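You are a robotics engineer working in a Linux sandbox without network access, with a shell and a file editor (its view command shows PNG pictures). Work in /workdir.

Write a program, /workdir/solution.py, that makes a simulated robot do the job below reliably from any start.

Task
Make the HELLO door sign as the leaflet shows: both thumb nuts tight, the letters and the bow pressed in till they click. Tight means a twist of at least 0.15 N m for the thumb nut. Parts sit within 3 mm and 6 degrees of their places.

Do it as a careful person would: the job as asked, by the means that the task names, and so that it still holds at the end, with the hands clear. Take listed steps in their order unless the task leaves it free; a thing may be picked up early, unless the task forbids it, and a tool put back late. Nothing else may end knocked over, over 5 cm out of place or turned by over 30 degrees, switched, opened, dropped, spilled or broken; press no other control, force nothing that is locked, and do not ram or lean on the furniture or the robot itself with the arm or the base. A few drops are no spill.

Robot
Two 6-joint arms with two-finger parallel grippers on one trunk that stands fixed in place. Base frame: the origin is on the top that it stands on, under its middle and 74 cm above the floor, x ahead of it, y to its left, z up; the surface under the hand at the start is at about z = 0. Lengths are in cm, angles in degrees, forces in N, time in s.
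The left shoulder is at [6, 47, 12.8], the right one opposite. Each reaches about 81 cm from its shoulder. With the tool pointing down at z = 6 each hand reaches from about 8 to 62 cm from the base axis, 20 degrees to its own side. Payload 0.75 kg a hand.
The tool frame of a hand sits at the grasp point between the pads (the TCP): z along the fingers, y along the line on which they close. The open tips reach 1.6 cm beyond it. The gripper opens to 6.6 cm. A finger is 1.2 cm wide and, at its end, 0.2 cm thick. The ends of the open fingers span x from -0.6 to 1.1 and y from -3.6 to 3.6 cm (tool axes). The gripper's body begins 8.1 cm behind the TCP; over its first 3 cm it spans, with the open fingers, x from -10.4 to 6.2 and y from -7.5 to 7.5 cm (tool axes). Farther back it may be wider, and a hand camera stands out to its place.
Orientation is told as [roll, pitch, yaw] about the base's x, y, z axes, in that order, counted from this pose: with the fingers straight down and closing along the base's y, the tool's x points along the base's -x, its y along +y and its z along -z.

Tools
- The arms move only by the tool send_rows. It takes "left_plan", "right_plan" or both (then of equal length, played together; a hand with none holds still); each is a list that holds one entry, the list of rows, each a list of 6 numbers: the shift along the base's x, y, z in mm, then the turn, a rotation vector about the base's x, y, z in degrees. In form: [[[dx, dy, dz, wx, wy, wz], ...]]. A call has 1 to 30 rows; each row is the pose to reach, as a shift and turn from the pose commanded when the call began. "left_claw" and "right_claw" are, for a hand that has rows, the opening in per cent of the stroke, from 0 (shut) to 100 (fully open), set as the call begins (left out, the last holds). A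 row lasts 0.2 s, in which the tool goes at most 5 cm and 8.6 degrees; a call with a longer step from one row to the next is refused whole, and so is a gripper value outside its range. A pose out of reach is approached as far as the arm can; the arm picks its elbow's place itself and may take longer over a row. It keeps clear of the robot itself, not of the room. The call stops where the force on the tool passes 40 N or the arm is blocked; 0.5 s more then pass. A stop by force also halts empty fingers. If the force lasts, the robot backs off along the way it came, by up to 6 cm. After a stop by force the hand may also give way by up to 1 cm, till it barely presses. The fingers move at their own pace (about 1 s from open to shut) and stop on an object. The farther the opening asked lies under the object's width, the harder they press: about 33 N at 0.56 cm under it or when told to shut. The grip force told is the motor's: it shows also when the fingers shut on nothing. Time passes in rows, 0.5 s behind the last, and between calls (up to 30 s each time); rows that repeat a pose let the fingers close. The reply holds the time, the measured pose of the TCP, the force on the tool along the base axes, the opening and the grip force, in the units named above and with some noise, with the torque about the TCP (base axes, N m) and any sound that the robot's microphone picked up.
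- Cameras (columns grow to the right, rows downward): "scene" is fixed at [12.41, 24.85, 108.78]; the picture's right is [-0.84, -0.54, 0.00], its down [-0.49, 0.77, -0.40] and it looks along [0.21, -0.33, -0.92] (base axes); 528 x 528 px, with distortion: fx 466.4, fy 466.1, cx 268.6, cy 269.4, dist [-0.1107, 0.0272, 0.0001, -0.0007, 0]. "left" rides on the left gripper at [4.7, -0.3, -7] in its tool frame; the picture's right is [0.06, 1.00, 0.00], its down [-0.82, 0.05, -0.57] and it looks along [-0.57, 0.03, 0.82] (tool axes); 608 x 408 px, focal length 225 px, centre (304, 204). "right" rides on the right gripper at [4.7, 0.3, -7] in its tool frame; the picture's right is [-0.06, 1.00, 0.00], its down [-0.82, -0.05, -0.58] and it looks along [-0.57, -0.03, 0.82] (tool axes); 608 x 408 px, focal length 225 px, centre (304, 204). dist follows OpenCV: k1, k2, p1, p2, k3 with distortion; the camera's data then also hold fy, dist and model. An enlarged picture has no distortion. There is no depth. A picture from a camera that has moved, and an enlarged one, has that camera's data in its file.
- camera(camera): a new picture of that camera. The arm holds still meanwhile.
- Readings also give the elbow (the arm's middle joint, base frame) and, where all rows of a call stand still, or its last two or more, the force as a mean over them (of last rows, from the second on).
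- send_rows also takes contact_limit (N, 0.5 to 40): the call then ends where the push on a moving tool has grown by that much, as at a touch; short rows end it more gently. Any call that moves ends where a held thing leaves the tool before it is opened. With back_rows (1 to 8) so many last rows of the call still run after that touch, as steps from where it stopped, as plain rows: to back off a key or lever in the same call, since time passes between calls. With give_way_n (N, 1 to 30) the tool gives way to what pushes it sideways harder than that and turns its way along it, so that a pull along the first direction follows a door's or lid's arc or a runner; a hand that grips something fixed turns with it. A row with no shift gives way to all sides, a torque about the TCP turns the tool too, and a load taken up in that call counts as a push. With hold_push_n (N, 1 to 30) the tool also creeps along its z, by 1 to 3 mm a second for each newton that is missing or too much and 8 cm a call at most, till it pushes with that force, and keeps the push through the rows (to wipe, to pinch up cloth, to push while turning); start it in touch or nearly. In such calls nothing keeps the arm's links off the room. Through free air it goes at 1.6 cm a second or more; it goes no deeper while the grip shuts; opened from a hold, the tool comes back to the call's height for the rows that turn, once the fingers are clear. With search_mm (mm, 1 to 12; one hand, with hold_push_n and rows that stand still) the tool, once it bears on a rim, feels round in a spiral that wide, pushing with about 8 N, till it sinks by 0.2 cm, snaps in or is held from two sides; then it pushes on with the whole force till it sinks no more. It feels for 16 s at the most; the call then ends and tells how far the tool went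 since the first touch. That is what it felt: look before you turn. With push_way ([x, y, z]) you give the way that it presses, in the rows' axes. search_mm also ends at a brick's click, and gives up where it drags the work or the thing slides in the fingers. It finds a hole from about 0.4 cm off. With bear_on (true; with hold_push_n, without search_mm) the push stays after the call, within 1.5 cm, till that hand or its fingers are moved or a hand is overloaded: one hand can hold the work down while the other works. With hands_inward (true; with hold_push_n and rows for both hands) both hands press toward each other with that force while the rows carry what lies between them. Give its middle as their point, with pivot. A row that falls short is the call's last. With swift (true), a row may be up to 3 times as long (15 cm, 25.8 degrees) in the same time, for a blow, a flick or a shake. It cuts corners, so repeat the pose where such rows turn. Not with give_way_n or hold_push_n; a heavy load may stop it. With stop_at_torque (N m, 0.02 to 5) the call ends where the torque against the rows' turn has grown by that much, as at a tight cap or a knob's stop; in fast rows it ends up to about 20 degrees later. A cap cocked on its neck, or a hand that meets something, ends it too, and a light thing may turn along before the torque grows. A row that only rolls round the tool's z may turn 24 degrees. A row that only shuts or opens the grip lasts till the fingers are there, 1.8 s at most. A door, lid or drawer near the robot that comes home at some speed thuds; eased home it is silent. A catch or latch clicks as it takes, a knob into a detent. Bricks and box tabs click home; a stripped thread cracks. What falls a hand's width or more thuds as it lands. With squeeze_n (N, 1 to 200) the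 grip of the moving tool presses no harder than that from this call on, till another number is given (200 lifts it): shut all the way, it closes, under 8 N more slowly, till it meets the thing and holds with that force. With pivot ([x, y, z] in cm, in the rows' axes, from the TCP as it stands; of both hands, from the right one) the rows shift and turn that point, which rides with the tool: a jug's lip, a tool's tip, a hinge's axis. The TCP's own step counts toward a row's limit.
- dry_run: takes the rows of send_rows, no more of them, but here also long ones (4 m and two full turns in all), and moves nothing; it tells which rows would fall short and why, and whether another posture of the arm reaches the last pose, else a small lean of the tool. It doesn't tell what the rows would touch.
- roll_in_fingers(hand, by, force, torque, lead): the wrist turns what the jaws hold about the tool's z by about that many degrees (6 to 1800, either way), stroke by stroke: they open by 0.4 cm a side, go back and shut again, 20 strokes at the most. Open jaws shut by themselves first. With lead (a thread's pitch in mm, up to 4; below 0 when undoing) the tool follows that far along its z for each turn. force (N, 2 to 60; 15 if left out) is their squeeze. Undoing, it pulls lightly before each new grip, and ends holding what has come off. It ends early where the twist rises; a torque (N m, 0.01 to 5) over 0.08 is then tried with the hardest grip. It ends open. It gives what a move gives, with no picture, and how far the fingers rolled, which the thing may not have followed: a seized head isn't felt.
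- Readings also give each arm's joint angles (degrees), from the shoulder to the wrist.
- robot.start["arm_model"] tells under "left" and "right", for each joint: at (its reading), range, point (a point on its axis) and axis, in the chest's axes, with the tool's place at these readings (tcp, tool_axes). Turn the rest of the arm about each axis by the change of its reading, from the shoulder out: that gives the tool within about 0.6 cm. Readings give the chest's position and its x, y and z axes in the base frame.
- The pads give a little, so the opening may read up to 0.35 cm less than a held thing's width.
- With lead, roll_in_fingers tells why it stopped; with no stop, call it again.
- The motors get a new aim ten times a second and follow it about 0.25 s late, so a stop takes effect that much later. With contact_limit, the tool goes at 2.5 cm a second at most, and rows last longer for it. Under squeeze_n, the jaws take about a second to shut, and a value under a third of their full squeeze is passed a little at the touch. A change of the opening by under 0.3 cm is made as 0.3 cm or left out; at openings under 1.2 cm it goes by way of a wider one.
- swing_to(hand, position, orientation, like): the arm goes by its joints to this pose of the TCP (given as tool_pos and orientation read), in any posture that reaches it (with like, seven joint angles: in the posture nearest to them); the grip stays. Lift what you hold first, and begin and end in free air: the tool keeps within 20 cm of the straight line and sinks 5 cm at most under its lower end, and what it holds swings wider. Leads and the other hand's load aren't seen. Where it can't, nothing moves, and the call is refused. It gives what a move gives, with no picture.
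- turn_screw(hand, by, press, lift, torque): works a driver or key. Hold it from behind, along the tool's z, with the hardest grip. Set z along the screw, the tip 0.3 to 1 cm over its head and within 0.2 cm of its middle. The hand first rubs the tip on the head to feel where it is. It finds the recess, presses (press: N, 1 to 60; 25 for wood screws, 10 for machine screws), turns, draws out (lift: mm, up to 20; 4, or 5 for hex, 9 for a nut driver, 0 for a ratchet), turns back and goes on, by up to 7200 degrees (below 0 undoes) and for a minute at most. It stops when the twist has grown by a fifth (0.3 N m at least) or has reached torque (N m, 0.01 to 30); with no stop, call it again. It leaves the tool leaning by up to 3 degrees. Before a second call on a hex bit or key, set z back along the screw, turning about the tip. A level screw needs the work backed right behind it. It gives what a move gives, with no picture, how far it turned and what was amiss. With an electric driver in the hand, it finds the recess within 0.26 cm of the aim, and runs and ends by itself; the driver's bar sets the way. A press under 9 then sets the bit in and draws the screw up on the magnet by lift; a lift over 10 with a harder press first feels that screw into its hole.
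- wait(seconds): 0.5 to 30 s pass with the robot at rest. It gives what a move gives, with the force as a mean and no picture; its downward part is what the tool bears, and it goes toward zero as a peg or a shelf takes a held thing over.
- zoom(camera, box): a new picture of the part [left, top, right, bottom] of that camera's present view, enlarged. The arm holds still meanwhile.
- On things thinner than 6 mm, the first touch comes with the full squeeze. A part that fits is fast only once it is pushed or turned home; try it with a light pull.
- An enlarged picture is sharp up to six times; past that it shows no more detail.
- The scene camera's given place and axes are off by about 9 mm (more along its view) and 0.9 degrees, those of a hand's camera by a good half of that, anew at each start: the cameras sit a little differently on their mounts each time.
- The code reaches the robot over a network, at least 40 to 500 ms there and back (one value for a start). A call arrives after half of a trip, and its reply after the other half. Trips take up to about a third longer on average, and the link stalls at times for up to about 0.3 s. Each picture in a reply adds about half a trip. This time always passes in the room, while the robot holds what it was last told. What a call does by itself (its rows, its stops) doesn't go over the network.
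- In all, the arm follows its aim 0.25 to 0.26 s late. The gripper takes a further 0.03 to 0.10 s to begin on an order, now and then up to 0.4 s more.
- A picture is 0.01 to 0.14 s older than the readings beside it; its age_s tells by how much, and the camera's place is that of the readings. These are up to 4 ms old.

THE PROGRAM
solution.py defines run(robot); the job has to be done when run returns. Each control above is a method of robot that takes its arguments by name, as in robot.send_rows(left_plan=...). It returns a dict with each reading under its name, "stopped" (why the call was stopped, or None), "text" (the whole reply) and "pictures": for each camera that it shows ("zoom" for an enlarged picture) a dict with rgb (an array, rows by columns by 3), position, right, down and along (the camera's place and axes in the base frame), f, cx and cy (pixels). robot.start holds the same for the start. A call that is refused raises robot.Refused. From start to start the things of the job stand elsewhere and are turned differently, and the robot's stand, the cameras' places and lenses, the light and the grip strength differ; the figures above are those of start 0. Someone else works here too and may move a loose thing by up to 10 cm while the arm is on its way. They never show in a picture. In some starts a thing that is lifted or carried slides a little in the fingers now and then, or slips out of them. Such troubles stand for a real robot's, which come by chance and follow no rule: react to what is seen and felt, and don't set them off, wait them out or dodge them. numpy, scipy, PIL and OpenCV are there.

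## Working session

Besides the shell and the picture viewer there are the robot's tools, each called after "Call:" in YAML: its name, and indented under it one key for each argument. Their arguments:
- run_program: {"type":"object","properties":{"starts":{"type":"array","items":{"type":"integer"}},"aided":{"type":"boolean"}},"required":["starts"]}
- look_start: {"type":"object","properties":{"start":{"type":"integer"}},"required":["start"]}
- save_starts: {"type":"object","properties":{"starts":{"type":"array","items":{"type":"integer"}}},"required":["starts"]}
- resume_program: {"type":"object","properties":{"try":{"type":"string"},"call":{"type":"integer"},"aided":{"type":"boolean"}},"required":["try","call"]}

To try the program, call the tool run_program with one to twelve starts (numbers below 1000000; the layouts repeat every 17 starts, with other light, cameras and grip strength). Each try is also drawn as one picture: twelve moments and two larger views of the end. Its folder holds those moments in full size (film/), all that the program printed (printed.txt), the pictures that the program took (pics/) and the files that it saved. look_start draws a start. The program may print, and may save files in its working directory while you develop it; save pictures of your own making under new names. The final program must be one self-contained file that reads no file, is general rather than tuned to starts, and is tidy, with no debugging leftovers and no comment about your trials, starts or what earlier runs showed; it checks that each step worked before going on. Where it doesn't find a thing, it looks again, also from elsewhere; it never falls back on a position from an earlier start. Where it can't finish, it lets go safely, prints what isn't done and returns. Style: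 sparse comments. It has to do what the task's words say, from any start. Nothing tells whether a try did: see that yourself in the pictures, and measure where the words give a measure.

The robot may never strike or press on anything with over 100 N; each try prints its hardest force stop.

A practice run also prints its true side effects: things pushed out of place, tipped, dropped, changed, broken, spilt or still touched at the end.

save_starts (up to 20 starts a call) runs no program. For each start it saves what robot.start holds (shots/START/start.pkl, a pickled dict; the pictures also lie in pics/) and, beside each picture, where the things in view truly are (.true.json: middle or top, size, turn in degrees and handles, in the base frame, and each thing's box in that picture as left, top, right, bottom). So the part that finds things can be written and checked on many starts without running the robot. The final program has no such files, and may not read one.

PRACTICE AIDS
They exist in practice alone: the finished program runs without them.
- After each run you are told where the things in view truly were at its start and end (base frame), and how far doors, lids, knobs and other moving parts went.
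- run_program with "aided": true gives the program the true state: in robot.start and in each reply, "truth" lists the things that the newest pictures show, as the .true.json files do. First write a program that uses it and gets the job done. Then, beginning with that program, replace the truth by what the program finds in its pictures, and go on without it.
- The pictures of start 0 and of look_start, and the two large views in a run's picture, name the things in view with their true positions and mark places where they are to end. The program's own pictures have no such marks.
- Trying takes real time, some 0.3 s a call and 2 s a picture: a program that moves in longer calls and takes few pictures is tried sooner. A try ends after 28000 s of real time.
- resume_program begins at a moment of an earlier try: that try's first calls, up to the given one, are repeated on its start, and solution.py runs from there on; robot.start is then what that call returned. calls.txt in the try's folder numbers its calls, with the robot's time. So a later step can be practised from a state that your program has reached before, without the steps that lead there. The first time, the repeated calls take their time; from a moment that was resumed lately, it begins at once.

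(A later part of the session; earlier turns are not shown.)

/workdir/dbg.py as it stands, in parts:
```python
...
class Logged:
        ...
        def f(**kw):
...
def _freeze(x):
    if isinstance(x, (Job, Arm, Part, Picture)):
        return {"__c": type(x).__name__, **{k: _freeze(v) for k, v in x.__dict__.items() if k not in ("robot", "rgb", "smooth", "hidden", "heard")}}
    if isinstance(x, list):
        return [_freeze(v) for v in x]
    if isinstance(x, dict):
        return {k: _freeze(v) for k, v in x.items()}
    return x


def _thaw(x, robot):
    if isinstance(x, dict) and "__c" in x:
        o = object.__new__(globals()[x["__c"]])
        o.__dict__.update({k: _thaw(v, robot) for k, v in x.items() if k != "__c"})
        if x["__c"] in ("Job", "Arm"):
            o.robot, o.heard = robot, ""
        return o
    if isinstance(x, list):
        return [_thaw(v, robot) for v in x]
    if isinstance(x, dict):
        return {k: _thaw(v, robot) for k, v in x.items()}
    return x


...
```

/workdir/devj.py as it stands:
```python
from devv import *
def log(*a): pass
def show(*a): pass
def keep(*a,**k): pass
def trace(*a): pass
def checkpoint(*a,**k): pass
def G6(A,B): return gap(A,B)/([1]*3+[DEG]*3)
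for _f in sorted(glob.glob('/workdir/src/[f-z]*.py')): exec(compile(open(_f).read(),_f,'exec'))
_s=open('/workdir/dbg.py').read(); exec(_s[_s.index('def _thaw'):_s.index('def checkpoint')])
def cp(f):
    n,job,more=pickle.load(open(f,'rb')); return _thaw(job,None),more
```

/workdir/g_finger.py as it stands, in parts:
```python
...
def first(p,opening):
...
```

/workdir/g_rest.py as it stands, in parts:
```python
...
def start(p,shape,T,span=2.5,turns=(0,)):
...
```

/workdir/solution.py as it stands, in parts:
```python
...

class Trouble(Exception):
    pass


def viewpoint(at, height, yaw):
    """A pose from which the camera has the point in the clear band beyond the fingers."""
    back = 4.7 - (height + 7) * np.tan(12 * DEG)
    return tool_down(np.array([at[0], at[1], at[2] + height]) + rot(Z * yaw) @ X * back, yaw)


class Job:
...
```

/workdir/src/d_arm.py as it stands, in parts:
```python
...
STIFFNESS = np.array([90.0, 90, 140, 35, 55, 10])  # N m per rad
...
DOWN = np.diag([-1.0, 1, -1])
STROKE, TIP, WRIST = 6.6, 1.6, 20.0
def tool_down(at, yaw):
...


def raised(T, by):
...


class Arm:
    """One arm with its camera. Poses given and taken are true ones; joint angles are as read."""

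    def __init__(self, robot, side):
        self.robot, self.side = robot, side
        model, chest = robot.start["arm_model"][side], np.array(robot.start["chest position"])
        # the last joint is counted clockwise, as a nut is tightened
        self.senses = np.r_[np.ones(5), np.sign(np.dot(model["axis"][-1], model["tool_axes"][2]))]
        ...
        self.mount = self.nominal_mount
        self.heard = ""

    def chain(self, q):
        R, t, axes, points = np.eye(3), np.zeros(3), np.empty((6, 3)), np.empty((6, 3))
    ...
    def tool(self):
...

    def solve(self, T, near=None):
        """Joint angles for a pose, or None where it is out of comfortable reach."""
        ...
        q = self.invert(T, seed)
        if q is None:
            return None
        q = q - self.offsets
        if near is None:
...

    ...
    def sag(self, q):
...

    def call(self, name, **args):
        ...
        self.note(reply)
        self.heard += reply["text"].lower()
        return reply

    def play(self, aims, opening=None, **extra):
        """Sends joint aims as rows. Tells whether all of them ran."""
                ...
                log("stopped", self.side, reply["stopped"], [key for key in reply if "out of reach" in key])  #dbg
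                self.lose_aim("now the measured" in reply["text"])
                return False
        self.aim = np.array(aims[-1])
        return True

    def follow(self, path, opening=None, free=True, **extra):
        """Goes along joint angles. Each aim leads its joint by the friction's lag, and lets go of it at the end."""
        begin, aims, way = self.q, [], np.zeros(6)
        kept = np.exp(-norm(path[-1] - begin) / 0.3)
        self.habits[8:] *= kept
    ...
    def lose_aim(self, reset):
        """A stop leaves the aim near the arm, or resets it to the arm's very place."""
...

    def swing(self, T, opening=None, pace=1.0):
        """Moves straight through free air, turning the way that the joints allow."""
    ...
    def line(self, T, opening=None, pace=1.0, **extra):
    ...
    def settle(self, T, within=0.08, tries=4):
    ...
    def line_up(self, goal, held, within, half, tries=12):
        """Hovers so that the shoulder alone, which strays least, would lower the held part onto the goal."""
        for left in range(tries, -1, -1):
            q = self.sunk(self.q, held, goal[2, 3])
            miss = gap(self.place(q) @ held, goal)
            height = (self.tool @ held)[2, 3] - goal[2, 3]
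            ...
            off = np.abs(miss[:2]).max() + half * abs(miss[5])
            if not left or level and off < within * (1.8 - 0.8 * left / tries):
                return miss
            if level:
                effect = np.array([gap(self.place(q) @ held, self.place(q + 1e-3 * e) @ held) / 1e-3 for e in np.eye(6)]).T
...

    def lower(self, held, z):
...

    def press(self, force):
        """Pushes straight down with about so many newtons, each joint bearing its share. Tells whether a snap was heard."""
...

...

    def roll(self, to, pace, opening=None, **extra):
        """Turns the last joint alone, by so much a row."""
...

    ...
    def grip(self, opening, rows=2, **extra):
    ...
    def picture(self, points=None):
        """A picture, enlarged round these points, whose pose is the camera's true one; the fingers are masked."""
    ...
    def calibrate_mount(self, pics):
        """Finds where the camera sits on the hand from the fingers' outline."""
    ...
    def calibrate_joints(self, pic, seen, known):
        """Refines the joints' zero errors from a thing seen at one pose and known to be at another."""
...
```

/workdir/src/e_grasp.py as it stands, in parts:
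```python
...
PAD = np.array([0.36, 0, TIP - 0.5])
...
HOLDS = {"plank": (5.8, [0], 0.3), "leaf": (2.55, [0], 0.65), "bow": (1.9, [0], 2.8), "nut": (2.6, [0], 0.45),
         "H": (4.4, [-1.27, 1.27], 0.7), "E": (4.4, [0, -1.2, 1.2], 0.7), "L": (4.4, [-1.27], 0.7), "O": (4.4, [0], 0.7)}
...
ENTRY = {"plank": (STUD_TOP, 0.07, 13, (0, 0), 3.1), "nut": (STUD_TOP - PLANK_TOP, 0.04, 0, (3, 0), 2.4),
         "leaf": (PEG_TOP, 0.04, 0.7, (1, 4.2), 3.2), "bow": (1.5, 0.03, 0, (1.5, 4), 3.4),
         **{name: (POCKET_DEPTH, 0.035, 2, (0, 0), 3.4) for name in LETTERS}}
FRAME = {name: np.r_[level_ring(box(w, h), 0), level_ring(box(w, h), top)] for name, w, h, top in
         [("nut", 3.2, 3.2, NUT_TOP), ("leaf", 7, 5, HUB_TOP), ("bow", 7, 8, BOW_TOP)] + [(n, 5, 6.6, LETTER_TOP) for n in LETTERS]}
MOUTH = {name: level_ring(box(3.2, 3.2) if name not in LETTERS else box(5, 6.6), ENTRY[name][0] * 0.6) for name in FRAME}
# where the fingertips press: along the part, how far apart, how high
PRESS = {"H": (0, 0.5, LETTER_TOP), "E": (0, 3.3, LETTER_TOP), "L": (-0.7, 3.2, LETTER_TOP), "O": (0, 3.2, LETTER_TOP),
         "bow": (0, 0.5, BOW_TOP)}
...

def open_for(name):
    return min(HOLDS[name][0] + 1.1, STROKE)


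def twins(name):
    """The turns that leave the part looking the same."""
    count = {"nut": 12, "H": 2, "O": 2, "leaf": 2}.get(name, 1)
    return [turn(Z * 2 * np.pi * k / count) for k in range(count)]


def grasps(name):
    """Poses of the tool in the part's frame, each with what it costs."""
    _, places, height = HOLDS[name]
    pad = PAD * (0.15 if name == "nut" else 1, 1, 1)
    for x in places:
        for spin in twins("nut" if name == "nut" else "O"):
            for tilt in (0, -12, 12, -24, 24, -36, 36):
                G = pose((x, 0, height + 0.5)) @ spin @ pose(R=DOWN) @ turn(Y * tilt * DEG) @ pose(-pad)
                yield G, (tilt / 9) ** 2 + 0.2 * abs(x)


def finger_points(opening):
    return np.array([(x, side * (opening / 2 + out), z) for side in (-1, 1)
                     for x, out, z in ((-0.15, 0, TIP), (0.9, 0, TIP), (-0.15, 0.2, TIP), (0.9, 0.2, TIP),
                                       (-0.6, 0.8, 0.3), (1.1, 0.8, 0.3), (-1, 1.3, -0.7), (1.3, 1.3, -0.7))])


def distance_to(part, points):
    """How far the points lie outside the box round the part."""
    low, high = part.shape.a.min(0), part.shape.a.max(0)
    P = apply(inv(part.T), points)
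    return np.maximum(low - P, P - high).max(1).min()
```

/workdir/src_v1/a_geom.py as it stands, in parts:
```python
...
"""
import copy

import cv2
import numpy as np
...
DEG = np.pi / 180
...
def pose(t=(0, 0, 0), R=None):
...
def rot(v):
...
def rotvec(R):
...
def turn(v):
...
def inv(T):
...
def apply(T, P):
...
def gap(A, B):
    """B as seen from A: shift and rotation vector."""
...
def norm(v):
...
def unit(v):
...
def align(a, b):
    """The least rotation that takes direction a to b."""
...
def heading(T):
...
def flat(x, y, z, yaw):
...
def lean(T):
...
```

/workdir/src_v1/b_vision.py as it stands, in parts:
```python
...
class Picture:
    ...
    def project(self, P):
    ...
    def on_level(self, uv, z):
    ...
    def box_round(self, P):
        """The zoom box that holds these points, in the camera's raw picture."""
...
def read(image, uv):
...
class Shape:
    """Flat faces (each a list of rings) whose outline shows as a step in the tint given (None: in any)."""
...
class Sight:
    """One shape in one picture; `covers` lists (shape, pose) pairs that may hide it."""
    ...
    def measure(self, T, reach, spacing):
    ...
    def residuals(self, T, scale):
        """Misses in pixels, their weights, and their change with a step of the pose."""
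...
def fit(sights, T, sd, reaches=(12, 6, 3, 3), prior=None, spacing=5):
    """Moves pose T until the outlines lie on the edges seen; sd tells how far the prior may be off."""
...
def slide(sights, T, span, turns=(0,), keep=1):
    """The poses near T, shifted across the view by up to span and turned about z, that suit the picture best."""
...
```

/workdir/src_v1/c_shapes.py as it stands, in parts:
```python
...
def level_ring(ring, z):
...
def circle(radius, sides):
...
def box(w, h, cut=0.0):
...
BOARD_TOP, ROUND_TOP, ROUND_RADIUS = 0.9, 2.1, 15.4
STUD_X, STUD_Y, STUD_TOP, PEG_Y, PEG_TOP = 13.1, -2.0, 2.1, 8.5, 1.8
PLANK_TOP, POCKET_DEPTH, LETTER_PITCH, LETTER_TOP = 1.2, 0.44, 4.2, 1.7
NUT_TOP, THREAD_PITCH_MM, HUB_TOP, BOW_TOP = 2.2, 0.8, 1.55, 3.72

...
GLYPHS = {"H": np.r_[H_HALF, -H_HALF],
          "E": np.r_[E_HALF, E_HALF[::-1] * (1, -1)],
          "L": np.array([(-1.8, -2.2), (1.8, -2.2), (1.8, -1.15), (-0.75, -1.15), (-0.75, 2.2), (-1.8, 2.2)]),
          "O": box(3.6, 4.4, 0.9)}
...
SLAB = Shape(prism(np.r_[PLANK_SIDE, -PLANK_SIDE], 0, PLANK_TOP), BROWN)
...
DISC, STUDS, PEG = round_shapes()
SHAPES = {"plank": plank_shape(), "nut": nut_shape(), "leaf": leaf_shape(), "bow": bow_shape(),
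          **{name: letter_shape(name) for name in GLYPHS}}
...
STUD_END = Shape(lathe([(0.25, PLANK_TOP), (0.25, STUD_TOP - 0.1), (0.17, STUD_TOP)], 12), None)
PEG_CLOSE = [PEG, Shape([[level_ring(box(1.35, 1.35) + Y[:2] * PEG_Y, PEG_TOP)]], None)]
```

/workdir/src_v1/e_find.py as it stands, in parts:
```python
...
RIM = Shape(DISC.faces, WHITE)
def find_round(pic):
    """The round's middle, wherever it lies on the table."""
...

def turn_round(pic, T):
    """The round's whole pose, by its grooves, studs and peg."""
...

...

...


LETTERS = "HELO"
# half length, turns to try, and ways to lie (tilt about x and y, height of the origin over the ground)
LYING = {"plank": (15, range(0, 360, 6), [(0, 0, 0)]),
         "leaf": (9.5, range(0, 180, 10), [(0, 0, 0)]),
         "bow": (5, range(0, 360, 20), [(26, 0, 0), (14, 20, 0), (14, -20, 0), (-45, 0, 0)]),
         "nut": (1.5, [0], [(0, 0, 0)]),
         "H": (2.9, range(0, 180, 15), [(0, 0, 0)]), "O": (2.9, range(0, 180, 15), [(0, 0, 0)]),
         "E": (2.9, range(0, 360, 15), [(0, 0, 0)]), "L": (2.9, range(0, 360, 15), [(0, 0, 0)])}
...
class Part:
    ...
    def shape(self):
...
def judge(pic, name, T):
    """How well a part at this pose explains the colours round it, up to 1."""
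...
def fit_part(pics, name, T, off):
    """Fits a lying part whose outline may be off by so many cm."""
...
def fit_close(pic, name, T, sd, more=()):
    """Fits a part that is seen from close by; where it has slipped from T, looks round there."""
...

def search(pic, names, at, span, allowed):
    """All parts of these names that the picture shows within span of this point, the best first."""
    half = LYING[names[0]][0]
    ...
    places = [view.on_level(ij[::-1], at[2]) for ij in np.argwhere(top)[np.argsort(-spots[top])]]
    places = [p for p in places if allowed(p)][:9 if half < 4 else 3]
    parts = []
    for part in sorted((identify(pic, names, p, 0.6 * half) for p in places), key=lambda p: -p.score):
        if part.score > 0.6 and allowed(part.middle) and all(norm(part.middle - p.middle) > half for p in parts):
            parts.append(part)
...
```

```bash
cd /workdir && rm -rf src_v1 && cp -r src src_v2 && python3 - <<'E'
s=open('src/d_arm.py').read()
s=s.replace('''class Arm:
''','''class Trouble(Exception):
    """The job can't go on."""


class Slip(Exception):
    """The part isn't where it should be, and has to be found again."""


class Arm:
''')
s=s.replace('''        self.heard = ""

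    def chain''','''        self.load, self.snapped = None, False

    def chain''')
s=s.replace('''        self.heard += reply["text"].lower()
''','''        for sound in re.findall(r"\\b(snap|click|pop)\\b", " ".join(re.findall(r"heard:.*", reply["text"]))):
            self.snapped = sound != "pop"
''')
s=s.replace('''                self.lose_aim("now the measured" in reply["text"])
                return False
        self.aim = np.array(aims[-1])
        return True
''','''                self.lose_aim("now the measured" in reply["text"])
                if self.load and "left the tool" in reply["text"]:
                    raise Slip
                return False
        self.aim = np.array(aims[-1])
        if self.load and not fills(self.load, self.opening):
            raise Slip
        return True
''')
a=s.index('    def press(self, force):'); b=s.index('    def roll(')
s=s[:a]+'''    def strain(self, force):
        """How far the aims have to lie beyond the joints for the hand to push with this force."""
        return self.chain(self.q)[1][:3].T @ force / 100 / (2 * STIFFNESS)

    def press(self, force):
        """Pushes straight down with about so many newtons, each joint bearing its share, and lets up again."""
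        rest, strain = self.q - self.sag(self.q), self.strain(-Z * force)
        done = self.play([rest + strain * s for s in (0.3, 0.5, 0.7, 0.85, 1, 1, 1)])
        log("pressed", force, self.force, self.tool[:3, 3])  #dbg
        if done:
            self.play([self.q - self.sag(self.q) + strain * s for s in (0.6, 0.3, 0)])

    def feel(self):
        """Lets the robot feel round for the hole under what the hand holds."""
        reply = self.call("send_rows", **{self.side + "_plan": [[[0.0] * 6] * 3]}, hold_push_n=8, search_mm=3, push_way=[0, 0, -1])
        self.lose_aim(False)
        if "now the measured" not in reply["text"]:
            self.aim = self.aim + self.strain(-self.force)
            self.doubt[:6, :6] *= 4
            self.play([self.q - self.sag(self.q)] * 2)
        log("felt", self.force)  #dbg

'''+s[b:]
open('src/d_arm.py','w').write(s)
s=open('src/a_geom.py').read()
s=s.replace("import copy\n","import copy\nimport re\n")
open('src/a_geom.py','w').write(s)

s=open('src/e_find.py').read()
s=s.replace('''def search(pic, names, at, span, allowed):
    """All parts of these names that the picture shows within span of this point, the best first."""''','''def search(pic, names, at, span, ground):
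    """All parts of these names that the picture shows within span of this point, where there is ground for them."""''')
s=s.replace('''    places = [p for p in places if allowed(p)][:9 if half < 4 else 3]
''','''    places = [pic.on_level(pic.project(p), ground(p) + 0.8) for p in places if ground(p)][:9 if half < 4 else 3]
''').replace("and allowed(part.middle) and","and ground(part.middle) and")
open('src/e_find.py','w').write(s)

s=open('src/e_grasp.py').read()
a=s.index('def open_for'); b=s.index('def finger_points')
s=s[:a]+'''def open_for(name):
    return min(HOLDS[name][0] + 1.1, STROKE)


def fills(name, opening):
    """Whether the shut fingers stand as far apart as they do on this part; they sink into the bow's knot."""
    return -(0.9 if name == "bow" else 0.5) < opening - HOLDS[name][0] < 0.3


def spins(count):
    return [turn(Z * 2 * np.pi * k / count) for k in range(count)]


def twins(name):
    """The turns that leave the part looking the same."""
    return spins({"nut": 12, "H": 2, "O": 2, "leaf": 2}.get(name, 1))


def grasps(name):
    """Poses of the tool in the part's frame, each with what it costs, the cheapest first."""
    _, places, height = HOLDS[name]
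    pad = PAD * (0.15 if name == "nut" else 1, 1, 1)
    rolls = {"plank": [0], "bow": [0, -12, 12, -24, 24]}.get(name, [0, -12, 12])
    found = [(pose((x, 0, height + 0.5)) @ spin @ pose(R=DOWN) @ turn(Y * tilt * DEG) @ turn(X * roll * DEG) @ pose(-pad),
              (tilt / 9) ** 2 + abs(roll) / 4 + 0.2 * abs(x))
             for x in places for spin in spins(12 if name == "nut" else 2) for tilt in (0, -12, 12, -24, 24, -36, 36) for roll in rolls]
    return sorted(found, key=lambda grasp: grasp[1])


def squared(name, held):
    """How the part sits once the fingers have shut on it."""
    across = unit(held[1, :3] * (name == "nut", 1, 0))
    held = pose(PAD, align(held[:3, :3] @ across, Y)) @ pose(-PAD) @ held
    return pose(-Y * held[1, 3]) @ held


'''+s[b:]
s=s.replace('MOUTH = {name: level_ring(box(3.2, 3.2) if name not in LETTERS else box(5, 6.6), ENTRY[name][0] * 0.6) for name in FRAME}\n','')
open('src/e_grasp.py','w').write(s)
E
cat > src/f_job.py <<'E'


# ---------------------------------------------------------------- the job

SWEEP, TIGHT = 160 * DEG, 0.25
KINDS = {"right": [["nut"], list(LETTERS)], "left": [["plank"], ["leaf"], ["bow"]]}


def viewpoint(at, height, yaw):
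    """A pose from which the camera has the point in the clear band beyond the fingers."""
    back = 4.7 - (height + 7) * np.tan(12 * DEG)
    return tool_down(np.array([at[0], at[1], at[2] + height]) + rot(Z * yaw) @ X * back, yaw)


def kin(name):
    return list(LETTERS) if name in GLYPHS else [name]


class Goal:
    """Where a part may be set down; `fitted` is its name if that is its seat."""

    def __init__(self, T, fitted=None, cost=0.0):
        self.T, self.fitted, self.cost = T, fitted, cost


class Job:
    def __init__(self, robot):
        self.robot = robot
        self.left, self.right = Arm(robot, "left"), Arm(robot, "right")
        self.overview = Picture(robot.start["pictures"]["scene"])
        self.scene_fix = np.eye(4)
        self.round = None
        self.loose, self.placed = [], []

    # ---- getting about

    def rest(self, arm):
        at = arm.shoulder * (1, 1, 0) + (28, 4 * np.sign(arm.shoulder[1]), 22)
        if norm(arm.tool[:3, 3] - at) > 3:
            self.rise(arm, 11)
            arm.swing(tool_down(at, 0))

    def rise(self, arm, level, pace=1.0):
        if arm.tool[2, 3] < level - 1:
            arm.line(raised(arm.tool, level - arm.tool[2, 3]), pace=pace)

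    def travel(self, arm, T, opening=None, pace=1.0, level=11.0):
        """Up, across and down; the other arm makes room first."""
        over = raised(T, max(0, level - T[2, 3]))
        if arm.solve(over) is None:
            return False
        self.rest(self.left if arm is self.right else self.right)
        self.rise(arm, level, pace)
        return arm.swing(over, opening, pace) and (T[2, 3] >= level or arm.line(T, pace=pace))

    def pose_cost(self, arm, T):
        """How awkward a pose is for the arm; infinite where it can't be taken."""
        body = apply(T, BODY)
        q = arm.solve(T) if body[:, 2].min() > 3.5 else None
        if q is None or arm.solve(T @ pose(-Z * 3), q) is None:
            return np.inf
        along, up, height = apply(inv(self.round), body).T
        into_leaflet = np.minimum(up - 17.5 - 0.5 * height, 27 - np.abs(along)).max()
        stretch = norm(apply(T, -Z * WRIST) - arm.shoulder)
        return (max(into_leaflet, 0) ** 2 / 2 + max(stretch - 55, 0) ** 2 / 4 + max(abs(q[5]) / DEG - 150, 0) / 10
                + (lean(T) / (25 * DEG)) ** 2)

    # ---- the round

    def scene(self, at=None, size=None):
        if at is None:
            pic = Picture(self.robot.camera(camera="scene")["pictures"]["scene"])
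        else:
            frame = self.overview.box_round(level_ring(circle(size, 12) + at[:2], ROUND_TOP))
            pic = Picture(self.robot.zoom(camera="scene", box=frame)["pictures"]["zoom"])
        pic.pose = self.scene_fix @ pic.given
        return pic

    def survey(self):
        """Finds the round with the scene camera, which from then on is taken to be right about it."""
        for _ in range(3):
            found = find_round(self.scene())
            pic = self.scene(found.T[:3, 3], 19)
            found = turn_round(pic, found.T, self.round, self.placed)
            log("survey", round(found.share, 2), found.T[:3, 3], heading(found.T) / DEG)  #dbg
            if found.share > 0.5:
                middle = pic.on_level(pic.project(found.T[:3, 3]), ROUND_TOP)
                self.overview.pose = pose(middle - found.T[:3, 3]) @ self.scene_fix @ self.overview.given
                self.scene_fix = pose(middle - found.T[:3, 3]) @ self.scene_fix
                return self.move_round(flat(*middle, heading(found.T)))
            self.rest(self.left)
            self.rest(self.right)
        raise Trouble("the round is not to be seen")

    def move_round(self, T):
        for part in self.placed:
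            part.T = T @ inv(self.round) @ part.T
        self.round = T

    def calibrate(self, arm):
        """Learns where the camera sits and how the readings err, from pictures of the fingers and the round."""
        inward = unit((self.round[:3, 3] - arm.shoulder) * (1, 1, 0))
        reach = min(norm((self.round[:3, 3] - arm.shoulder)[:2]), 53)
        at = arm.shoulder * (1, 1, 0) + inward * reach + Z * 13
        out = np.arctan2(inward[1], inward[0])
        for back in (4, 9, 14):
            self.travel(arm, tool_down(at - inward * back, out), 2.6)
            narrow = arm.picture()
            arm.grip(STROKE)
            share = arm.calibrate_mount([arm.picture(), narrow])
            log(arm.side, "mount", round(share, 2), gap(arm.nominal_mount, arm.mount))  #dbg
            if share > 0.6:
                break
        for turned, aside in ((0, 0), (70, 8), (-70, -8), (35, -4), (-35, 4)):
            if len(arm.sightings) == 3:
                break
            if turned:
                arm.swing(tool_down(at - inward * 2 + np.cross(Z, inward) * aside, out + turned * DEG))
            pic = arm.picture()
            sights = [Sight(pic, shape) for shape in (DISC, STUDS, PEG)]
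            sd = [2, 2, 1, 0.08, 0.08, 0.08]
            tries = [self.round] + slide(sights[:1], self.round, 4, np.array([-8, -4, 0, 4, 8]) * DEG, 2)
            found = max((fit(sights, fit(sights[:1], T, sd, (30, 20, 12, 6), self.round).T, sd, (6, 3, 3), self.round)
                         for T in tries), key=lambda f: f.share)
            log(arm.side, "round", round(found.share, 2), found.count, G6(self.round, found.T), found.sd[3:] / DEG)  #dbg
            show(sights, found.T)  #dbg
            if found.share > 0.6:
                arm.calibrate_joints(pic, found.T, self.round)
        log(arm.side, "offsets", arm.offsets / DEG, arm.shift)  #dbg
        if not arm.sightings:
            raise Trouble(f"the {arm.side} hand's camera doesn't show the round")

    def covers(self):
        return [(SLAB if p.name == "plank" else p.shape, p.T) for p in self.placed]

    def see_round(self, pic, covers):
        """Follows the round, which lies loose, and what is fixed on it. Tells whether it was seen."""
        for off in (0.3, 2.0):
            sights = [Sight(pic, shape, covers + self.covers()) for shape in (DISC, STUDS, PEG)]
            tries = [self.round] if off < 1 else slide(sights[:1], self.round, 3, np.arange(-9, 10, 3) * DEG, 3)
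            found = max((fit(sights, T, [off, off, 0.1, 0.003, 0.003, off / 15], (14, 8, 4, 3)) for T in tries), key=lambda f: f.share)
            show(sights, found.T, "round")  #dbg
            log("round", round(found.share, 2), found.count, G6(self.round, found.T), found.sd / ([1] * 3 + [DEG] * 3))  #dbg
            if found.share > 0.7 and found.count > 50:
                self.move_round(flat(*found.T[:3, 3], heading(found.T)))
                return True
        return False

    def see_sign(self, pic, goal, covers, whole=False):
        """The shift that brings the goal to where the picture shows the plank, or the whole sign."""
        sights = [Sight(pic, SHAPES["plank"], covers + self.covers()[1:], inv(goal) @ self.placed[0].T)]
        if whole:
            sights += [Sight(pic, DISC, covers + self.covers(), inv(goal) @ self.round)]
            sights += [Sight(pic, p.shape, covers, inv(goal) @ p.T) for p in self.placed if p.name in GLYPHS]
        reach = int(pic.f / 50) + 4
        found = fit(sights, goal, [0.15, 0.15, 0.1, 0.002, 0.002, 0.01], (reach, reach // 2 + 1, 4, 3), spacing=3)
        show(sights, found.T, "sign")  #dbg
        log("sign", round(found.share, 2), found.count, G6(goal, found.T), found.sd / ([1] * 3 + [DEG] * 3))  #dbg
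        return flat(*found.T[:3, 3], heading(found.T)) @ inv(goal) if found.share > 0.5 else np.eye(4)

    def see_mouth(self, name, goal, pic, covers):
        """The goal, set right by what an enlarged picture shows of the stud or the peg."""
        covers = covers + self.covers()[1:]
        if name == "nut":
            sights = [Sight(pic, STUD_END, covers, pose(-Z * PLANK_TOP))]
        else:
            sights = [Sight(pic, shape, covers, inv(goal) @ self.round) for shape in PEG_CLOSE[name]]
        reach = int(pic.f / 50) + 4
        found = fit(sights, goal, [0.15, 0.15, 0.03, 0.002, 0.002, 0.002], (reach, reach // 2 + 1, 4, 3), spacing=3)
        show(sights, found.T, "mouth")  #dbg
        log("mouth", round(found.share, 2), found.count, G6(goal, found.T), found.sd / ([1] * 3 + [DEG] * 3))  #dbg
        return flat(*found.T[:3, 3], heading(goal)) if found.share > 0.5 else goal

    # ---- the loose parts

    def ground(self, point):
        """The height at which a loose part would lie there. None behind the round, where the leaflet shows printed ones."""
        along, up, _ = apply(inv(self.round), point)
        if np.hypot(along, up) < ROUND_RADIUS:
            return ROUND_TOP + PLANK_TOP * bool(self.placed and abs(up - STUD_Y) < 3.5)
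        if -30 < up < (20.5 if abs(along) < 22 else 32) and abs(along) < 62:
            return BOARD_TOP

    def notice(self, pic, names, at, span, least=0.72):
        for part in search(pic, names, at, span, self.ground):
            self.remember(part, least)

    def remember(self, part, least):
        names = kin(part.name)
        if part.score > least and all(norm(part.middle - p.middle) > 2 for p in self.placed if p.name in names):
            same = [p for p in self.known(names) if norm((p.middle - part.middle)[:2]) < LYING[p.name][0]]
            if all(part.score > p.score for p in same):
                self.loose = [p for p in self.loose if p not in same] + [part]

    def known(self, names):
        return sorted((p for p in self.loose if p.name in names), key=lambda p: -p.score)

    def look_round(self, name):
        """Looks for parts with the scene camera, then with the hands' cameras, until this one is found."""
        likely = self.right if kin(name) in KINDS["right"] else self.left
        kinds = KINDS[likely.side]
        for arm in (likely, self.left if likely is self.right else self.right):
            side = 1 if arm is self.right else -1
            self.rest(arm)
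            at = apply(self.round, (31 * side, 0, 0))
            pic = self.scene(at, 25)
            for kind in kinds:
                self.notice(pic, kind, at, 26)
            for along, up in ((38, 0), (25, 0), (45, -12), (45, 12), (25, 14), (25, -14), (8, 0), (8, -16), (0, 8)):
                if self.known([name]):
                    log("known", [(p.name, round(p.score, 2), p.middle.round(1)) for p in self.loose])  #dbg
                    return
                at = apply(self.round, (along * side, up, 0))
                if self.travel(arm, viewpoint(at, 25, side * np.pi / 2), STROKE):
                    pic = arm.picture()
                    keep(pic, "look", name=name, at=at)  #dbg
                    for kind in kinds:
                        self.notice(pic, kind, at, 24)
        if not self.known([name]):
            raise Trouble(f"no {name} is to be seen")

    def look_at(self, arm, at, height, yaw):
        """A picture from over the point, turned as near this way as the arm likes."""
        views = []
        for turned in np.array([0, 30, -30, 60, -60, 90, -90, 130, -130, 180]) * DEG:
            T = pose(rot(Z * (yaw + turned)) @ X * -1.5) @ viewpoint(at, height, yaw + turned) @ turn(Y * 10 * DEG)
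            views.append((self.pose_cost(arm, T) + 2 * abs(turned), T))
        cost, T = min(views, key=lambda view: view[0])
        if cost == np.inf:
            out = (at - arm.shoulder) * (1, 1, 0)
            T = viewpoint(arm.shoulder * (1, 1, 0) + unit(out) * min(norm(out), 50), height + 3, np.arctan2(out[1], out[0]))
        self.travel(arm, T, STROKE)
        return arm.picture()

    def inspect(self, arm, part, G):
        """Looks at a part from over it. Returns what lies there now, and the picture."""
        half = LYING[part.name][0]
        pic = self.look_at(arm, part.middle, 9 + 0.6 * half, heading(part.T @ G @ pose(R=DOWN)))
        self.loose.remove(part)
        self.notice(pic, kin(part.name), part.middle, 13, 0.66)
        found = fit_part([pic], part.name, part.T, 1.2)
        self.remember(Part(part.name, found.T, (judge(pic, part.name, found.T) + found.share) / 2), 0.66)
        keep(pic, "inspect", part=(part.name, part.T))  #dbg
        near = [p for p in self.known([part.name]) if norm(p.middle - part.middle) < half + 1]
        log("inspect", part.name, part.middle, [(p.name, round(p.score, 2), p.middle, round(lean(p.T) / DEG)) for p in near])  #dbg
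        return (near[0] if near else None), pic

    # ---- fetching

    def plan(self, arm, part, goals):
        """The best grasp from which the arm can take the part to one of the goals, and its cost."""
        others = [p for p in self.loose + self.placed if p is not part and norm(p.middle - part.middle) < 20]
        best = None, np.inf
        for G, cost in grasps(part.name):
            if cost >= best[1]:
                break
            fingers = apply(part.T @ G, finger_points(open_for(part.name)))
            cost += sum(12 * max(0.4 - distance_to(p, fingers), 0) for p in others)
            cost += self.pose_cost(arm, part.T @ G)
            if cost < best[1]:
                cost += self.best_goal(arm, goals, squared(part.name, inv(G)))[1]
            if cost < best[1]:
                best = G, cost
        return best

    def best_goal(self, arm, goals, held):
        """Of the goals, the pose best reached with the part held so, and its cost."""
        best = goals[0].T, np.inf
        for goal in goals:
            if goal.cost < best[1]:
                T = goal.T @ inv(held)
                cost = goal.cost + max(self.pose_cost(arm, U) for U in [T] + ([self.beside(goal.fitted, T)] if goal.fitted else []))
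                best = min(best, (goal.T, cost), key=lambda b: b[1])
        return best

    def beside(self, name, T):
        """Where the hand waits to see both the part and its seat, which it reaches at pose T."""
        (back, down), clear = ENTRY[name][3:]
        return pose(Z * clear - T[:3, 0] * back - self.round[:3, 1] * down) @ T

    def stages(self, name, taker, goals):
        """Ways to lay the part on the free half of the round, from where the taker can bring it to a goal."""
        between = apply(inv(self.round), (self.left.shoulder + self.right.shoulder) / 2 + X * 23)[0]
        room, up, turns, lying = STAGE[name]
        spot = self.round @ pose((np.clip(between, -room, room), up, 0))
        poses = [spot @ S @ lying for S in spins(turns)]
        return sorted((Goal(T, cost=0 if name == "nut" else min(self.plan(taker, Part(name, T), goals)[1], 30))
                       for T in poses), key=lambda goal: goal.cost)

    def fetch(self, arm, name, goals):
        """Gets such a part into the hand, by way of the round if need be. Returns its pose in the hand."""
        staged = False
        for _ in range(10):
            if not self.known([name]):
                self.look_round(name)
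            part = self.known([name])[0]
            giver, aims = arm, goals
            G, cost = self.plan(arm, part, goals)
            if cost > (30 if staged else 9):
                aims = self.stages(name, arm, goals)
                giver, (G, cost) = min(((a, self.plan(a, part, aims)) for a in (self.right, self.left)),
                                       key=lambda way: (way[1][1], norm(part.middle - way[0].shoulder)))
            part, pic = self.inspect(giver, part, pose(R=DOWN) if G is None else G)
            held = part and self.pick(giver, part, aims, pic)
            if held is not None and aims is goals:
                return held
            if held is not None:
                self.stage(giver, held, aims)
                staged = True
        raise Trouble(f"the {name} could not be picked up")

    def pick(self, arm, part, goals, first):
        """Takes the part up. Returns its pose in the hand, or None."""
        name = part.name
        G, cost = self.plan(arm, part, goals)
        if G is None or not arm.swing(part.T @ G @ pose(-Z * 3.2), open_for(name)):
            part.score -= 0.2
            return None
        pic = arm.picture(apply(part.T, FRAME[name] * 1.25) if name in FRAME else None)
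        found = fit_close(pic, name, part.T, [0.25, 0.25, 0.25, 0.07, 0.07, 0.05], [Sight(first, part.shape)] if name != "nut" else [])
        log("pre-grasp", name, round(cost, 1), round(found.share, 2), G6(part.T, found.T), round(lean(found.T) / DEG, 1), apply(found.T, part.shape.middle)[2], rotvec(G @ pose(R=DOWN)) / DEG)  #dbg
        keep(pic, "pre", part=(name, found.T))  #dbg
        if found.share < 0.45:
            part.score -= 0.2
            return None
        T = part.T = found.T
        if lean(T) < 3 * DEG:
            T = pose(part.middle, align(T[:3, 2], Z) @ T[:3, :3]) @ pose(-part.shape.middle)
        arm.settle(T @ G @ pose(-Z * 2), 0.15, 2)
        arm.line(T @ G, pace=0.5)
        arm.settle(T @ G, 0.13, 5)
        log("at grasp", G6(T @ G, arm.tool))  #dbg
        held = squared(name, inv(arm.tool) @ T)
        arm.grip(0, rows=7, squeeze_n=200)
        log("gripped", arm.opening, G6(T @ G, arm.tool))  #dbg
        if not fills(name, arm.opening):
            self.let_go(arm, name)
            return None
        self.loose.remove(part)
        arm.load = name
        arm.line(raised(arm.tool, 3.5), pace=0.6)
        return held

    def in_hand(self, name, held, pic):
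        """Where the part sits in the fingers now, or None if it doesn't show there."""
        found = fit_close(pic, name, pic.tool @ held, [0.2, 0.2, 0.2, 0.04, 0.04, 0.04])
        log("in hand", name, round(found.share, 2), found.count, G6(held, inv(pic.tool) @ found.T), found.sd[3:] / DEG)  #dbg
        return inv(pic.tool) @ found.T if found.share > 0.55 else None

    def stage(self, arm, held, stages):
        """Lays the held part down on the round."""
        name = arm.load
        T = self.best_goal(arm, stages, held)[0] @ inv(held)
        self.travel(arm, raised(T, 4), pace=0.7, level=T[2, 3] + 4)
        seen = self.in_hand(name, held, arm.picture())
        goal, cost = self.best_goal(arm, stages, held if seen is None else seen)
        if seen is not None and cost < np.inf:
            held, T = seen, goal @ inv(seen)
            arm.swing(raised(T, 3), pace=0.7)
        arm.line(raised(T, 0.6), pace=0.5)
        arm.line(raised(T, -0.1), pace=0.3, free=False)
        log("staged", G6(T, arm.tool))  #dbg
        self.loose.append(Part(name, arm.tool @ held, 0.99))
        self.let_go(arm, name)

    def let_go(self, arm, name):
        arm.load = None
        arm.grip(open_for(name), rows=4)
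        arm.line(arm.tool @ pose(-Z * 4), pace=0.6, free=False)

    # ---- fitting

    def enter(self, arm, name, held, seat):
        """Brings the held part into the mouth of its seat. Returns its goal, or None, and its pose in the hand."""
        mouth, within, half, _, clear = ENTRY[name]
        twin = inv(seat()) @ self.best_goal(arm, [Goal(seat() @ S, name) for S in twins(name)], held)[0]
        load = lambda: [(SLAB if name == "plank" else SHAPES[name], arm.tool @ held)]
        for attempt in range(6):
            view = self.beside(name, seat() @ twin @ inv(held))
            if attempt:
                arm.line(raised(arm.tool, view[2, 3] - arm.tool[2, 3]), pace=0.4, free=False)
            if not self.travel(arm, view, pace=0.7, level=view[2, 3] + (0 if attempt else 1.5)):
                continue
            wide = close = arm.picture()
            if not self.see_round(wide, load()):
                self.rest(arm)
                self.survey()
                continue
            goal = seat() @ twin
            if name != "plank":
                close = arm.picture(np.r_[apply(arm.tool @ held, FRAME[name]), apply(goal, level_ring(box(3.2, 3.2), mouth / 2))])
            keep(close, "enter", held=held, goal=goal, name=name)  #dbg
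            seen = self.in_hand(name, held, close)
            if seen is None:
                break
            held = seen
            if self.pose_cost(arm, goal @ inv(held)) > 15 or name == "nut" and lean(held) > 7 * DEG:
                break
            if name in GLYPHS:
                self.placed[0].T = self.see_sign(wide, goal, load()) @ self.placed[0].T
                goal = seat() @ twin
            elif name != "plank":
                goal = self.see_mouth(name, goal, close, load())
                before = self.see_sign(wide, goal, load(), True)
                arm.line(raised(goal @ inv(held), clear - 0.3))
            if name != "plank":
                arm.line_up(raised(goal, mouth), held, 4 * within, half)
                close = arm.picture(apply(goal, FRAME[name] * ((2, 1.3, 1) if name in GLYPHS else (1.2, 1.2, 2))))
                seen = self.in_hand(name, held, close)
                if seen is None:
                    continue
                held = seen
                moved = self.see_sign(close, goal, load()) if name in GLYPHS else self.see_sign(arm.picture(), goal, load(), True) @ inv(before)
                log("HOVER", name, G6(goal, moved @ goal))  #dbg
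                goal = moved @ goal
            astray = within * np.sqrt(max(attempt - 1, 0)) * rot(Z * 2.4 * attempt) @ X
            if arm.line_up(raised(goal @ pose(astray), mouth), held, within, half) and self.sink(arm, name, held, goal[2, 3] + mouth):
                log("ENTERED", name, attempt, G6(goal, arm.tool @ held))  #dbg
                return goal, held
        return None, held

    def sink(self, arm, name, held, rim):
        """Lowers the part onto the rim of its seat, and feels for the way in if it stays there. Tells whether it went in."""
        ways = [lambda: arm.lower(held, rim - 0.6), lambda: arm.lower(held, rim - 1.0)]
        for way in ways + ([] if name in ("plank", "nut") else [arm.feel]):
            way()
            depth = rim - (arm.tool @ held)[2, 3]
            log("PECK", name, round(depth, 2), (arm.tool @ held)[:2, 3], arm.force)  #dbg
            if depth > (0.13 if name == "nut" else 0.22):
                return True
        return False

    def seated(self, arm, name, goal, high=0.25):
        """The part's pose, if a picture shows it in its seat and no higher than this."""
        pic = arm.picture(apply(goal, FRAME[name] * 1.25) if name in FRAME else None)
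        found = fit_close(pic, name, goal, [0.3, 0.3, 0.4, 0.03, 0.03, 0.03])
        miss = gap(goal, found.T)
        log("seated?", name, round(found.share, 2), found.count, G6(goal, found.T))  #dbg
        keep(pic, "seated", goal=goal, name=name)  #dbg
        if found.share > 0.55 and norm(miss[:2]) < (0.8 if name == "nut" else 0.45) and miss[2] < high:
            if lean(found.T) < (1.5 if name == "plank" else 8) * DEG:
                return found.T

    def slide_down(self, arm, name, goal, held):
        """Lets a part that has entered down to its seat, or as far as it goes freely, and leaves it there."""
        for _ in range(3):
            T = arm.tool
            height = (T @ held)[2, 3] - goal[2, 3]
            if height < 0.15:
                break
            arm.line(raised(T, -height - 0.3), pace=0.25, free=False)
        log("down", G6(goal, arm.tool @ held), arm.force)  #dbg
        self.let_go(arm, name)

    def lay(self, arm, name, goal, held):
        self.slide_down(arm, name, goal, held)
        T = self.seated(arm, name, goal)
        if T is None:
            raise Slip
        return flat(*T[:2, 3], goal[2, 3], heading(T))

    def click(self, arm, name, goal, held):
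        """Presses the part with the fingertips, harder and harder, till it is heard to snap in."""
        self.slide_down(arm, name, goal, held)
        x, opening, top = PRESS[name]
        for _ in range(3):
            T = self.seated(arm, name, goal, 0.4 if name in GLYPHS else 1.3)
            if arm.snapped:
                return goal
            if T is None:
                break
            facing = min((goal @ S @ pose(R=DOWN) for S in spins(2)), key=lambda U: norm(gap(arm.tool, U)[3:]))
            T = pose(apply(T, (x, 0, top)), facing[:3, :3]) @ pose((-PAD[0], 0, -TIP))
            arm.line(raised(T, 1.5), opening)
            arm.settle(raised(T, 0.5), 0.12, 3)
            arm.lower(np.eye(4), T[2, 3] - 0.6)
            for force in (14, 22, 30, 36, 44):
                if not arm.snapped:
                    arm.press(force)
            log("SNAPPED", arm.snapped, G6(T, arm.tool))  #dbg
            arm.line(raised(arm.tool, 3), pace=0.6, free=False)
            arm.grip(open_for(name))
        if arm.snapped:
            return goal
        raise Slip

    def screw(self, arm, name, goal, held):
        """Runs a started nut down with the wrist, stroke by stroke, till it is tight."""
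        arm.load = None
        tight, top = False, goal[2, 3] + 0.5
        for stroke in range(16):
            arm.lower(np.eye(4), arm.tool[2, 3] - 0.4)
            tight = self.stroke(arm)
            arm.grip(4.0, rows=1)
            if not tight:
                arm.roll(-SWEEP, 24 * DEG)
            T = self.seated(arm, name, flat(*goal[:2, 3], top, 0), 0.6)
            if T is None:
                break
            goal, top = flat(*T[:2, 3], goal[2, 3], 0), T[2, 3]
            log("stroke", stroke, tight, round(top - goal[2, 3], 2))  #dbg
            if tight or stroke > 8 and top > goal[2, 3] + 0.45:
                break
            arm.settle(tool_down(goal[:3, 3] + Z * (0.75 + TIP), heading(arm.tool @ pose(R=DOWN))), 0.14, 3)
            arm.grip(0, rows=4, squeeze_n=18)
        self.let_go(arm, name)
        if not tight:
            raise Slip
        return goal

    def stroke(self, arm):
        """Turns the nut as far as the wrist goes. Tells whether it got tight."""
        if arm.aim[5] > SWEEP - 10 * DEG or arm.roll(SWEEP, 8 * DEG, stop_at_torque=0.12):
            return False
        arm.grip(0, squeeze_n=200)
        while arm.aim[5] < SWEEP and fills("nut", arm.opening):
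            arm.roll(arm.aim[5] + 6 * DEG, 3 * DEG)
            twist = arm.twist()
            arm.grip(None, rows=1)
            log("twist", round(twist, 2), round(arm.twist(), 2), round(arm.q[5] / DEG), arm.opening)  #dbg
            if (twist + arm.twist()) / 2 > TIGHT:
                arm.roll(arm.q[5] - 0.3 * DEG, 8 * DEG)
                return True
        return False

    def install(self, name, seat, finish):
        """Fetches a part and fits it; whenever it gets away, finds it again and starts over."""
        for _ in range(6):
            nearer = norm(seat()[:3, 3] - self.right.shoulder) - norm(seat()[:3, 3] - self.left.shoulder)
            arm = self.left if nearer > 3 else self.right
            goals = [Goal(seat() @ S, name) for S in twins(name)]
            try:
                held = self.fetch(arm, name, goals)
                checkpoint(self, f"held{len(self.placed)}", held=held)  #dbg
                arm.snapped = False
                goal, held = self.enter(arm, name, held, seat)
                if goal is not None:
                    return self.placed.append(Part(name, finish(arm, name, goal, held)))
                self.stage(arm, held, self.stages(name, arm, goals))
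            except Slip:
                log("SLIP", name)  #dbg
                self.recover(name, next((a for a in (self.left, self.right) if a.load), arm))
        raise Trouble(f"the {name} won't go into its place")

    def recover(self, name, arm):
        """Looks for the part under the hand that lost it."""
        at = arm.tool[:3, 3]
        at[2] = self.ground(at) or BOARD_TOP
        self.let_go(arm, name)
        yaw = heading(arm.tool @ pose(R=DOWN))
        for turned in (0, np.pi / 2, -np.pi / 2):
            pic = self.look_at(arm, at, 12 + 0.6 * LYING[name][0], yaw + turned)
            keep(pic, "lost", name=name, at=at)  #dbg
            self.notice(pic, kin(name), at, 15, 0.66)
            if any(norm(p.middle - at) < 15 for p in self.known([name])):
                return

    def steps(self):
        on_round = lambda *at: lambda: self.round @ pose(at)
        pocket = lambda slot: lambda: self.placed[0].T @ pose(((slot - 2) * LETTER_PITCH, 0, PLANK_TOP - POCKET_DEPTH))
        return ([("plank", on_round(0, STUD_Y, 0), self.lay)]
                + [("nut", on_round(side * STUD_X, STUD_Y, PLANK_TOP), self.screw) for side in (1, -1)]
                + [(name, pocket(slot), self.click) for slot, name in enumerate("HELLO")]
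                + [("leaf", on_round(0, PEG_Y, 0), self.lay), ("bow", on_round(0, PEG_Y, BOW_SEAT), self.click)])

    def build(self):
        self.survey()
        for arm in (self.right, self.left):
            self.calibrate(arm)
        for name, seat, finish in self.steps():
            checkpoint(self, f"step{len(self.placed)}")  #dbg
            self.install(name, seat, finish)

    def leave(self):
        """Lays down whatever is still held, and takes the hands away."""
        for arm in (self.left, self.right):
            try:
                if arm.load:
                    arm.lower(np.eye(4), (self.ground(arm.tool[:3, 3]) or 0) + TIP + HOLDS[arm.load][2])
                    self.let_go(arm, arm.load)
            except Slip:
                arm.load = None
            self.rest(arm)


def run(robot):
    job = Job(robot)
    try:
        job.build()
        print("The sign is made.")
    except (Trouble, robot.Refused) as trouble:
        print(f"Stopped: {trouble}. Not fitted:", ", ".join(name for name, *_ in job.steps()[len(job.placed):]))
    job.leave()
E
python3 - <<'E'
s=open('/workdir/src/e_grasp.py').read()
s=s.replace('"bow": (1.5, 0.03, 0, (1.5, 4), 3.4)','"bow": (PEG_TOP - BOW_SEAT, 0.03, 0.3, (1.5, 4), 3.6)')
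s=s.replace("BODY =",'''# where a part is laid between two grasps: how far along and up the round, in how many turns, and how it lies
STAGE = {"plank": (2.5, -6.6, 1, pose()), "leaf": (2.5, -8.4, 2, pose()), "nut": (9, -8.4, 12, pose()),
         "bow": (4, -9.7, 12, pose(Y * 2) @ turn(X * 23 * DEG)), **{name: (5, -9.5, 8, pose()) for name in LETTERS}}
BODY =''')
open('/workdir/src/e_grasp.py','w').write(s)
s=open('/workdir/src/c_shapes.py').read()
s=s.replace("NUT_TOP, THREAD_PITCH_MM, HUB_TOP, BOW_TOP = 2.2, 0.8, 1.55, 3.72","NUT_TOP, HUB_TOP, BOW_TOP, BOW_SEAT = 2.2, 1.55, 3.72, 0.1")
a=s.index("PEG_CLOSE =")
s=s[:a]+'''PEG_END = Shape([[level_ring(box(1.35, 1.35) + (0, PEG_Y), PEG_TOP)]], None)
PEG_CLOSE = {"leaf": [PEG, PEG_END], "bow": [PEG_END, Shape([[level_ring(box(0.56, 0.56) + (0, PEG_Y), PEG_TOP)]], None)]}
'''
open('/workdir/src/c_shapes.py','w').write(s)
s=open('/workdir/src/e_find.py').read()
a=s.index("def turn_round"); b=s.index('LETTERS = "HELO"')
s=s[:a]+'''def turn_round(pic, T, before, placed):
    """The round's whole pose, by its grooves, studs and peg, or by the parts placed on it when it lay as before."""
    sd = [1, 1, 1.5, 0.01, 0.01, 0.1]
    T = fit([Sight(pic, RIM)], T, sd[:5] + [0.001], (12, 6, 3)).T
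    marks = [Sight(pic, SLAB if p.name == "plank" else p.shape, offset=inv(before) @ p.T) for p in placed]
    marks += [Sight(pic, PEG), Sight(pic, STUDS)]

    def score(U):
        return sum(s.residuals(U, 4)[1].mean() for s in marks if s.measure(U, 5, 3))

    turns = sorted((T @ turn(Z * a * DEG) for a in range(0, 360, 3)), key=score)[-3:]
    return max((fit(marks + [Sight(pic, DISC)], U, sd, (6, 4, 3)) for U in turns), key=lambda f: f.share)


'''+s[b:]
open('/workdir/src/e_find.py','w').write(s)
s=open('/workdir/src/d_arm.py').read()
s=s.replace('''would lower the held part onto the goal."""''','''would lower the held part onto the goal.

        Tells whether it got there.
        """''')
s=s.replace('''            if not left or level and off < within * (1.8 - 0.8 * left / tries):
                return miss
''','''            if not left or level and off < within * (1.8 - 0.8 * left / tries):
                return off < 6 * within
''').replace('''                if q is None:
                    return None
                q = self.sunk''','''                if q is None:
                    return False
                q = self.sunk''')
open('/workdir/src/d_arm.py','w').write(s)
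s=open('/workdir/dbg.py').read()
s=s.replace('''            o.robot, o.heard = robot, ""''','''            o.robot = robot''').replace('"rgb", "smooth", "hidden", "heard")','"rgb", "smooth", "hidden")')
open('/workdir/dbg.py','w').write(s)
E
cat > x11.py <<'E'
def run(robot):
    j=Job(robot); j.survey()
    j.calibrate(j.right); j.calibrate(j.left)
    S=j.steps()
    try:
        for k in (0,8,9,3):
            checkpoint(j,f"step{k}"); j.install(*S[k])
    except Exception as e:
        import traceback; log(traceback.format_exc())
    j.leave()
E
python3 build.py x11.py && python3 - <<'E'
from devj import *
import time
j,m=cp('runs/022_start3/cp_letter4.pkl')
for a in (j.left,j.right): a.load=None
S=j.steps()
for k,p in ((3,j.known(['H'])[0]),(1,j.known(['nut'])[0]),(8,j.known(['leaf'])[0]),(9,Part('bow',flat(24,15,.9,1)@turn(X*.4)))):
    name,seat,_=S[k]; goals=[Goal(seat()@T,name) for T in twins(name)]
    t=time.time(); c=j.plan(j.right,p,goals)[1]; t1=time.time(); st=j.stages(name,j.right,goals); t2=time.time()
    print(name,round(c,1),[round(g.cost,1) for g in st],[round(j.plan(a,p,st)[1],1) for a in (j.right,j.left)],round(t1-t,1),round(t2-t1,1),round(time.time()-t2,1))
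E
```

```text
H 8.2 [np.float64(0.3), np.float64(0.3), np.float64(0.3), np.float64(0.3), np.float64(0.3), np.float64(0.3), np.float64(0.3), np.float64(0.3)] [np.float64(8.5), inf] 0.1 0.2 0.1
nut 0.0 [0, 0, 0, 0, 0, 0, 0, 0, 0, 0, 0, 0] [np.float64(0.0), inf] 0.4 0.0 0.2
leaf inf [np.float64(0.1), np.float64(0.1)] [inf, np.float64(3.8)] 0.0 0.0 0.0
bow inf [np.float64(1.1), np.float64(1.1), np.float64(1.1), np.float64(1.1), np.float64(1.1), np.float64(1.1), np.float64(1.1), np.float64(1.1), np.float64(1.1), np.float64(1.1), np.float64(1.4), np.float64(1.4)] [np.float64(11.7), np.float64(2.8)] 0.0 0.1 0.1
```

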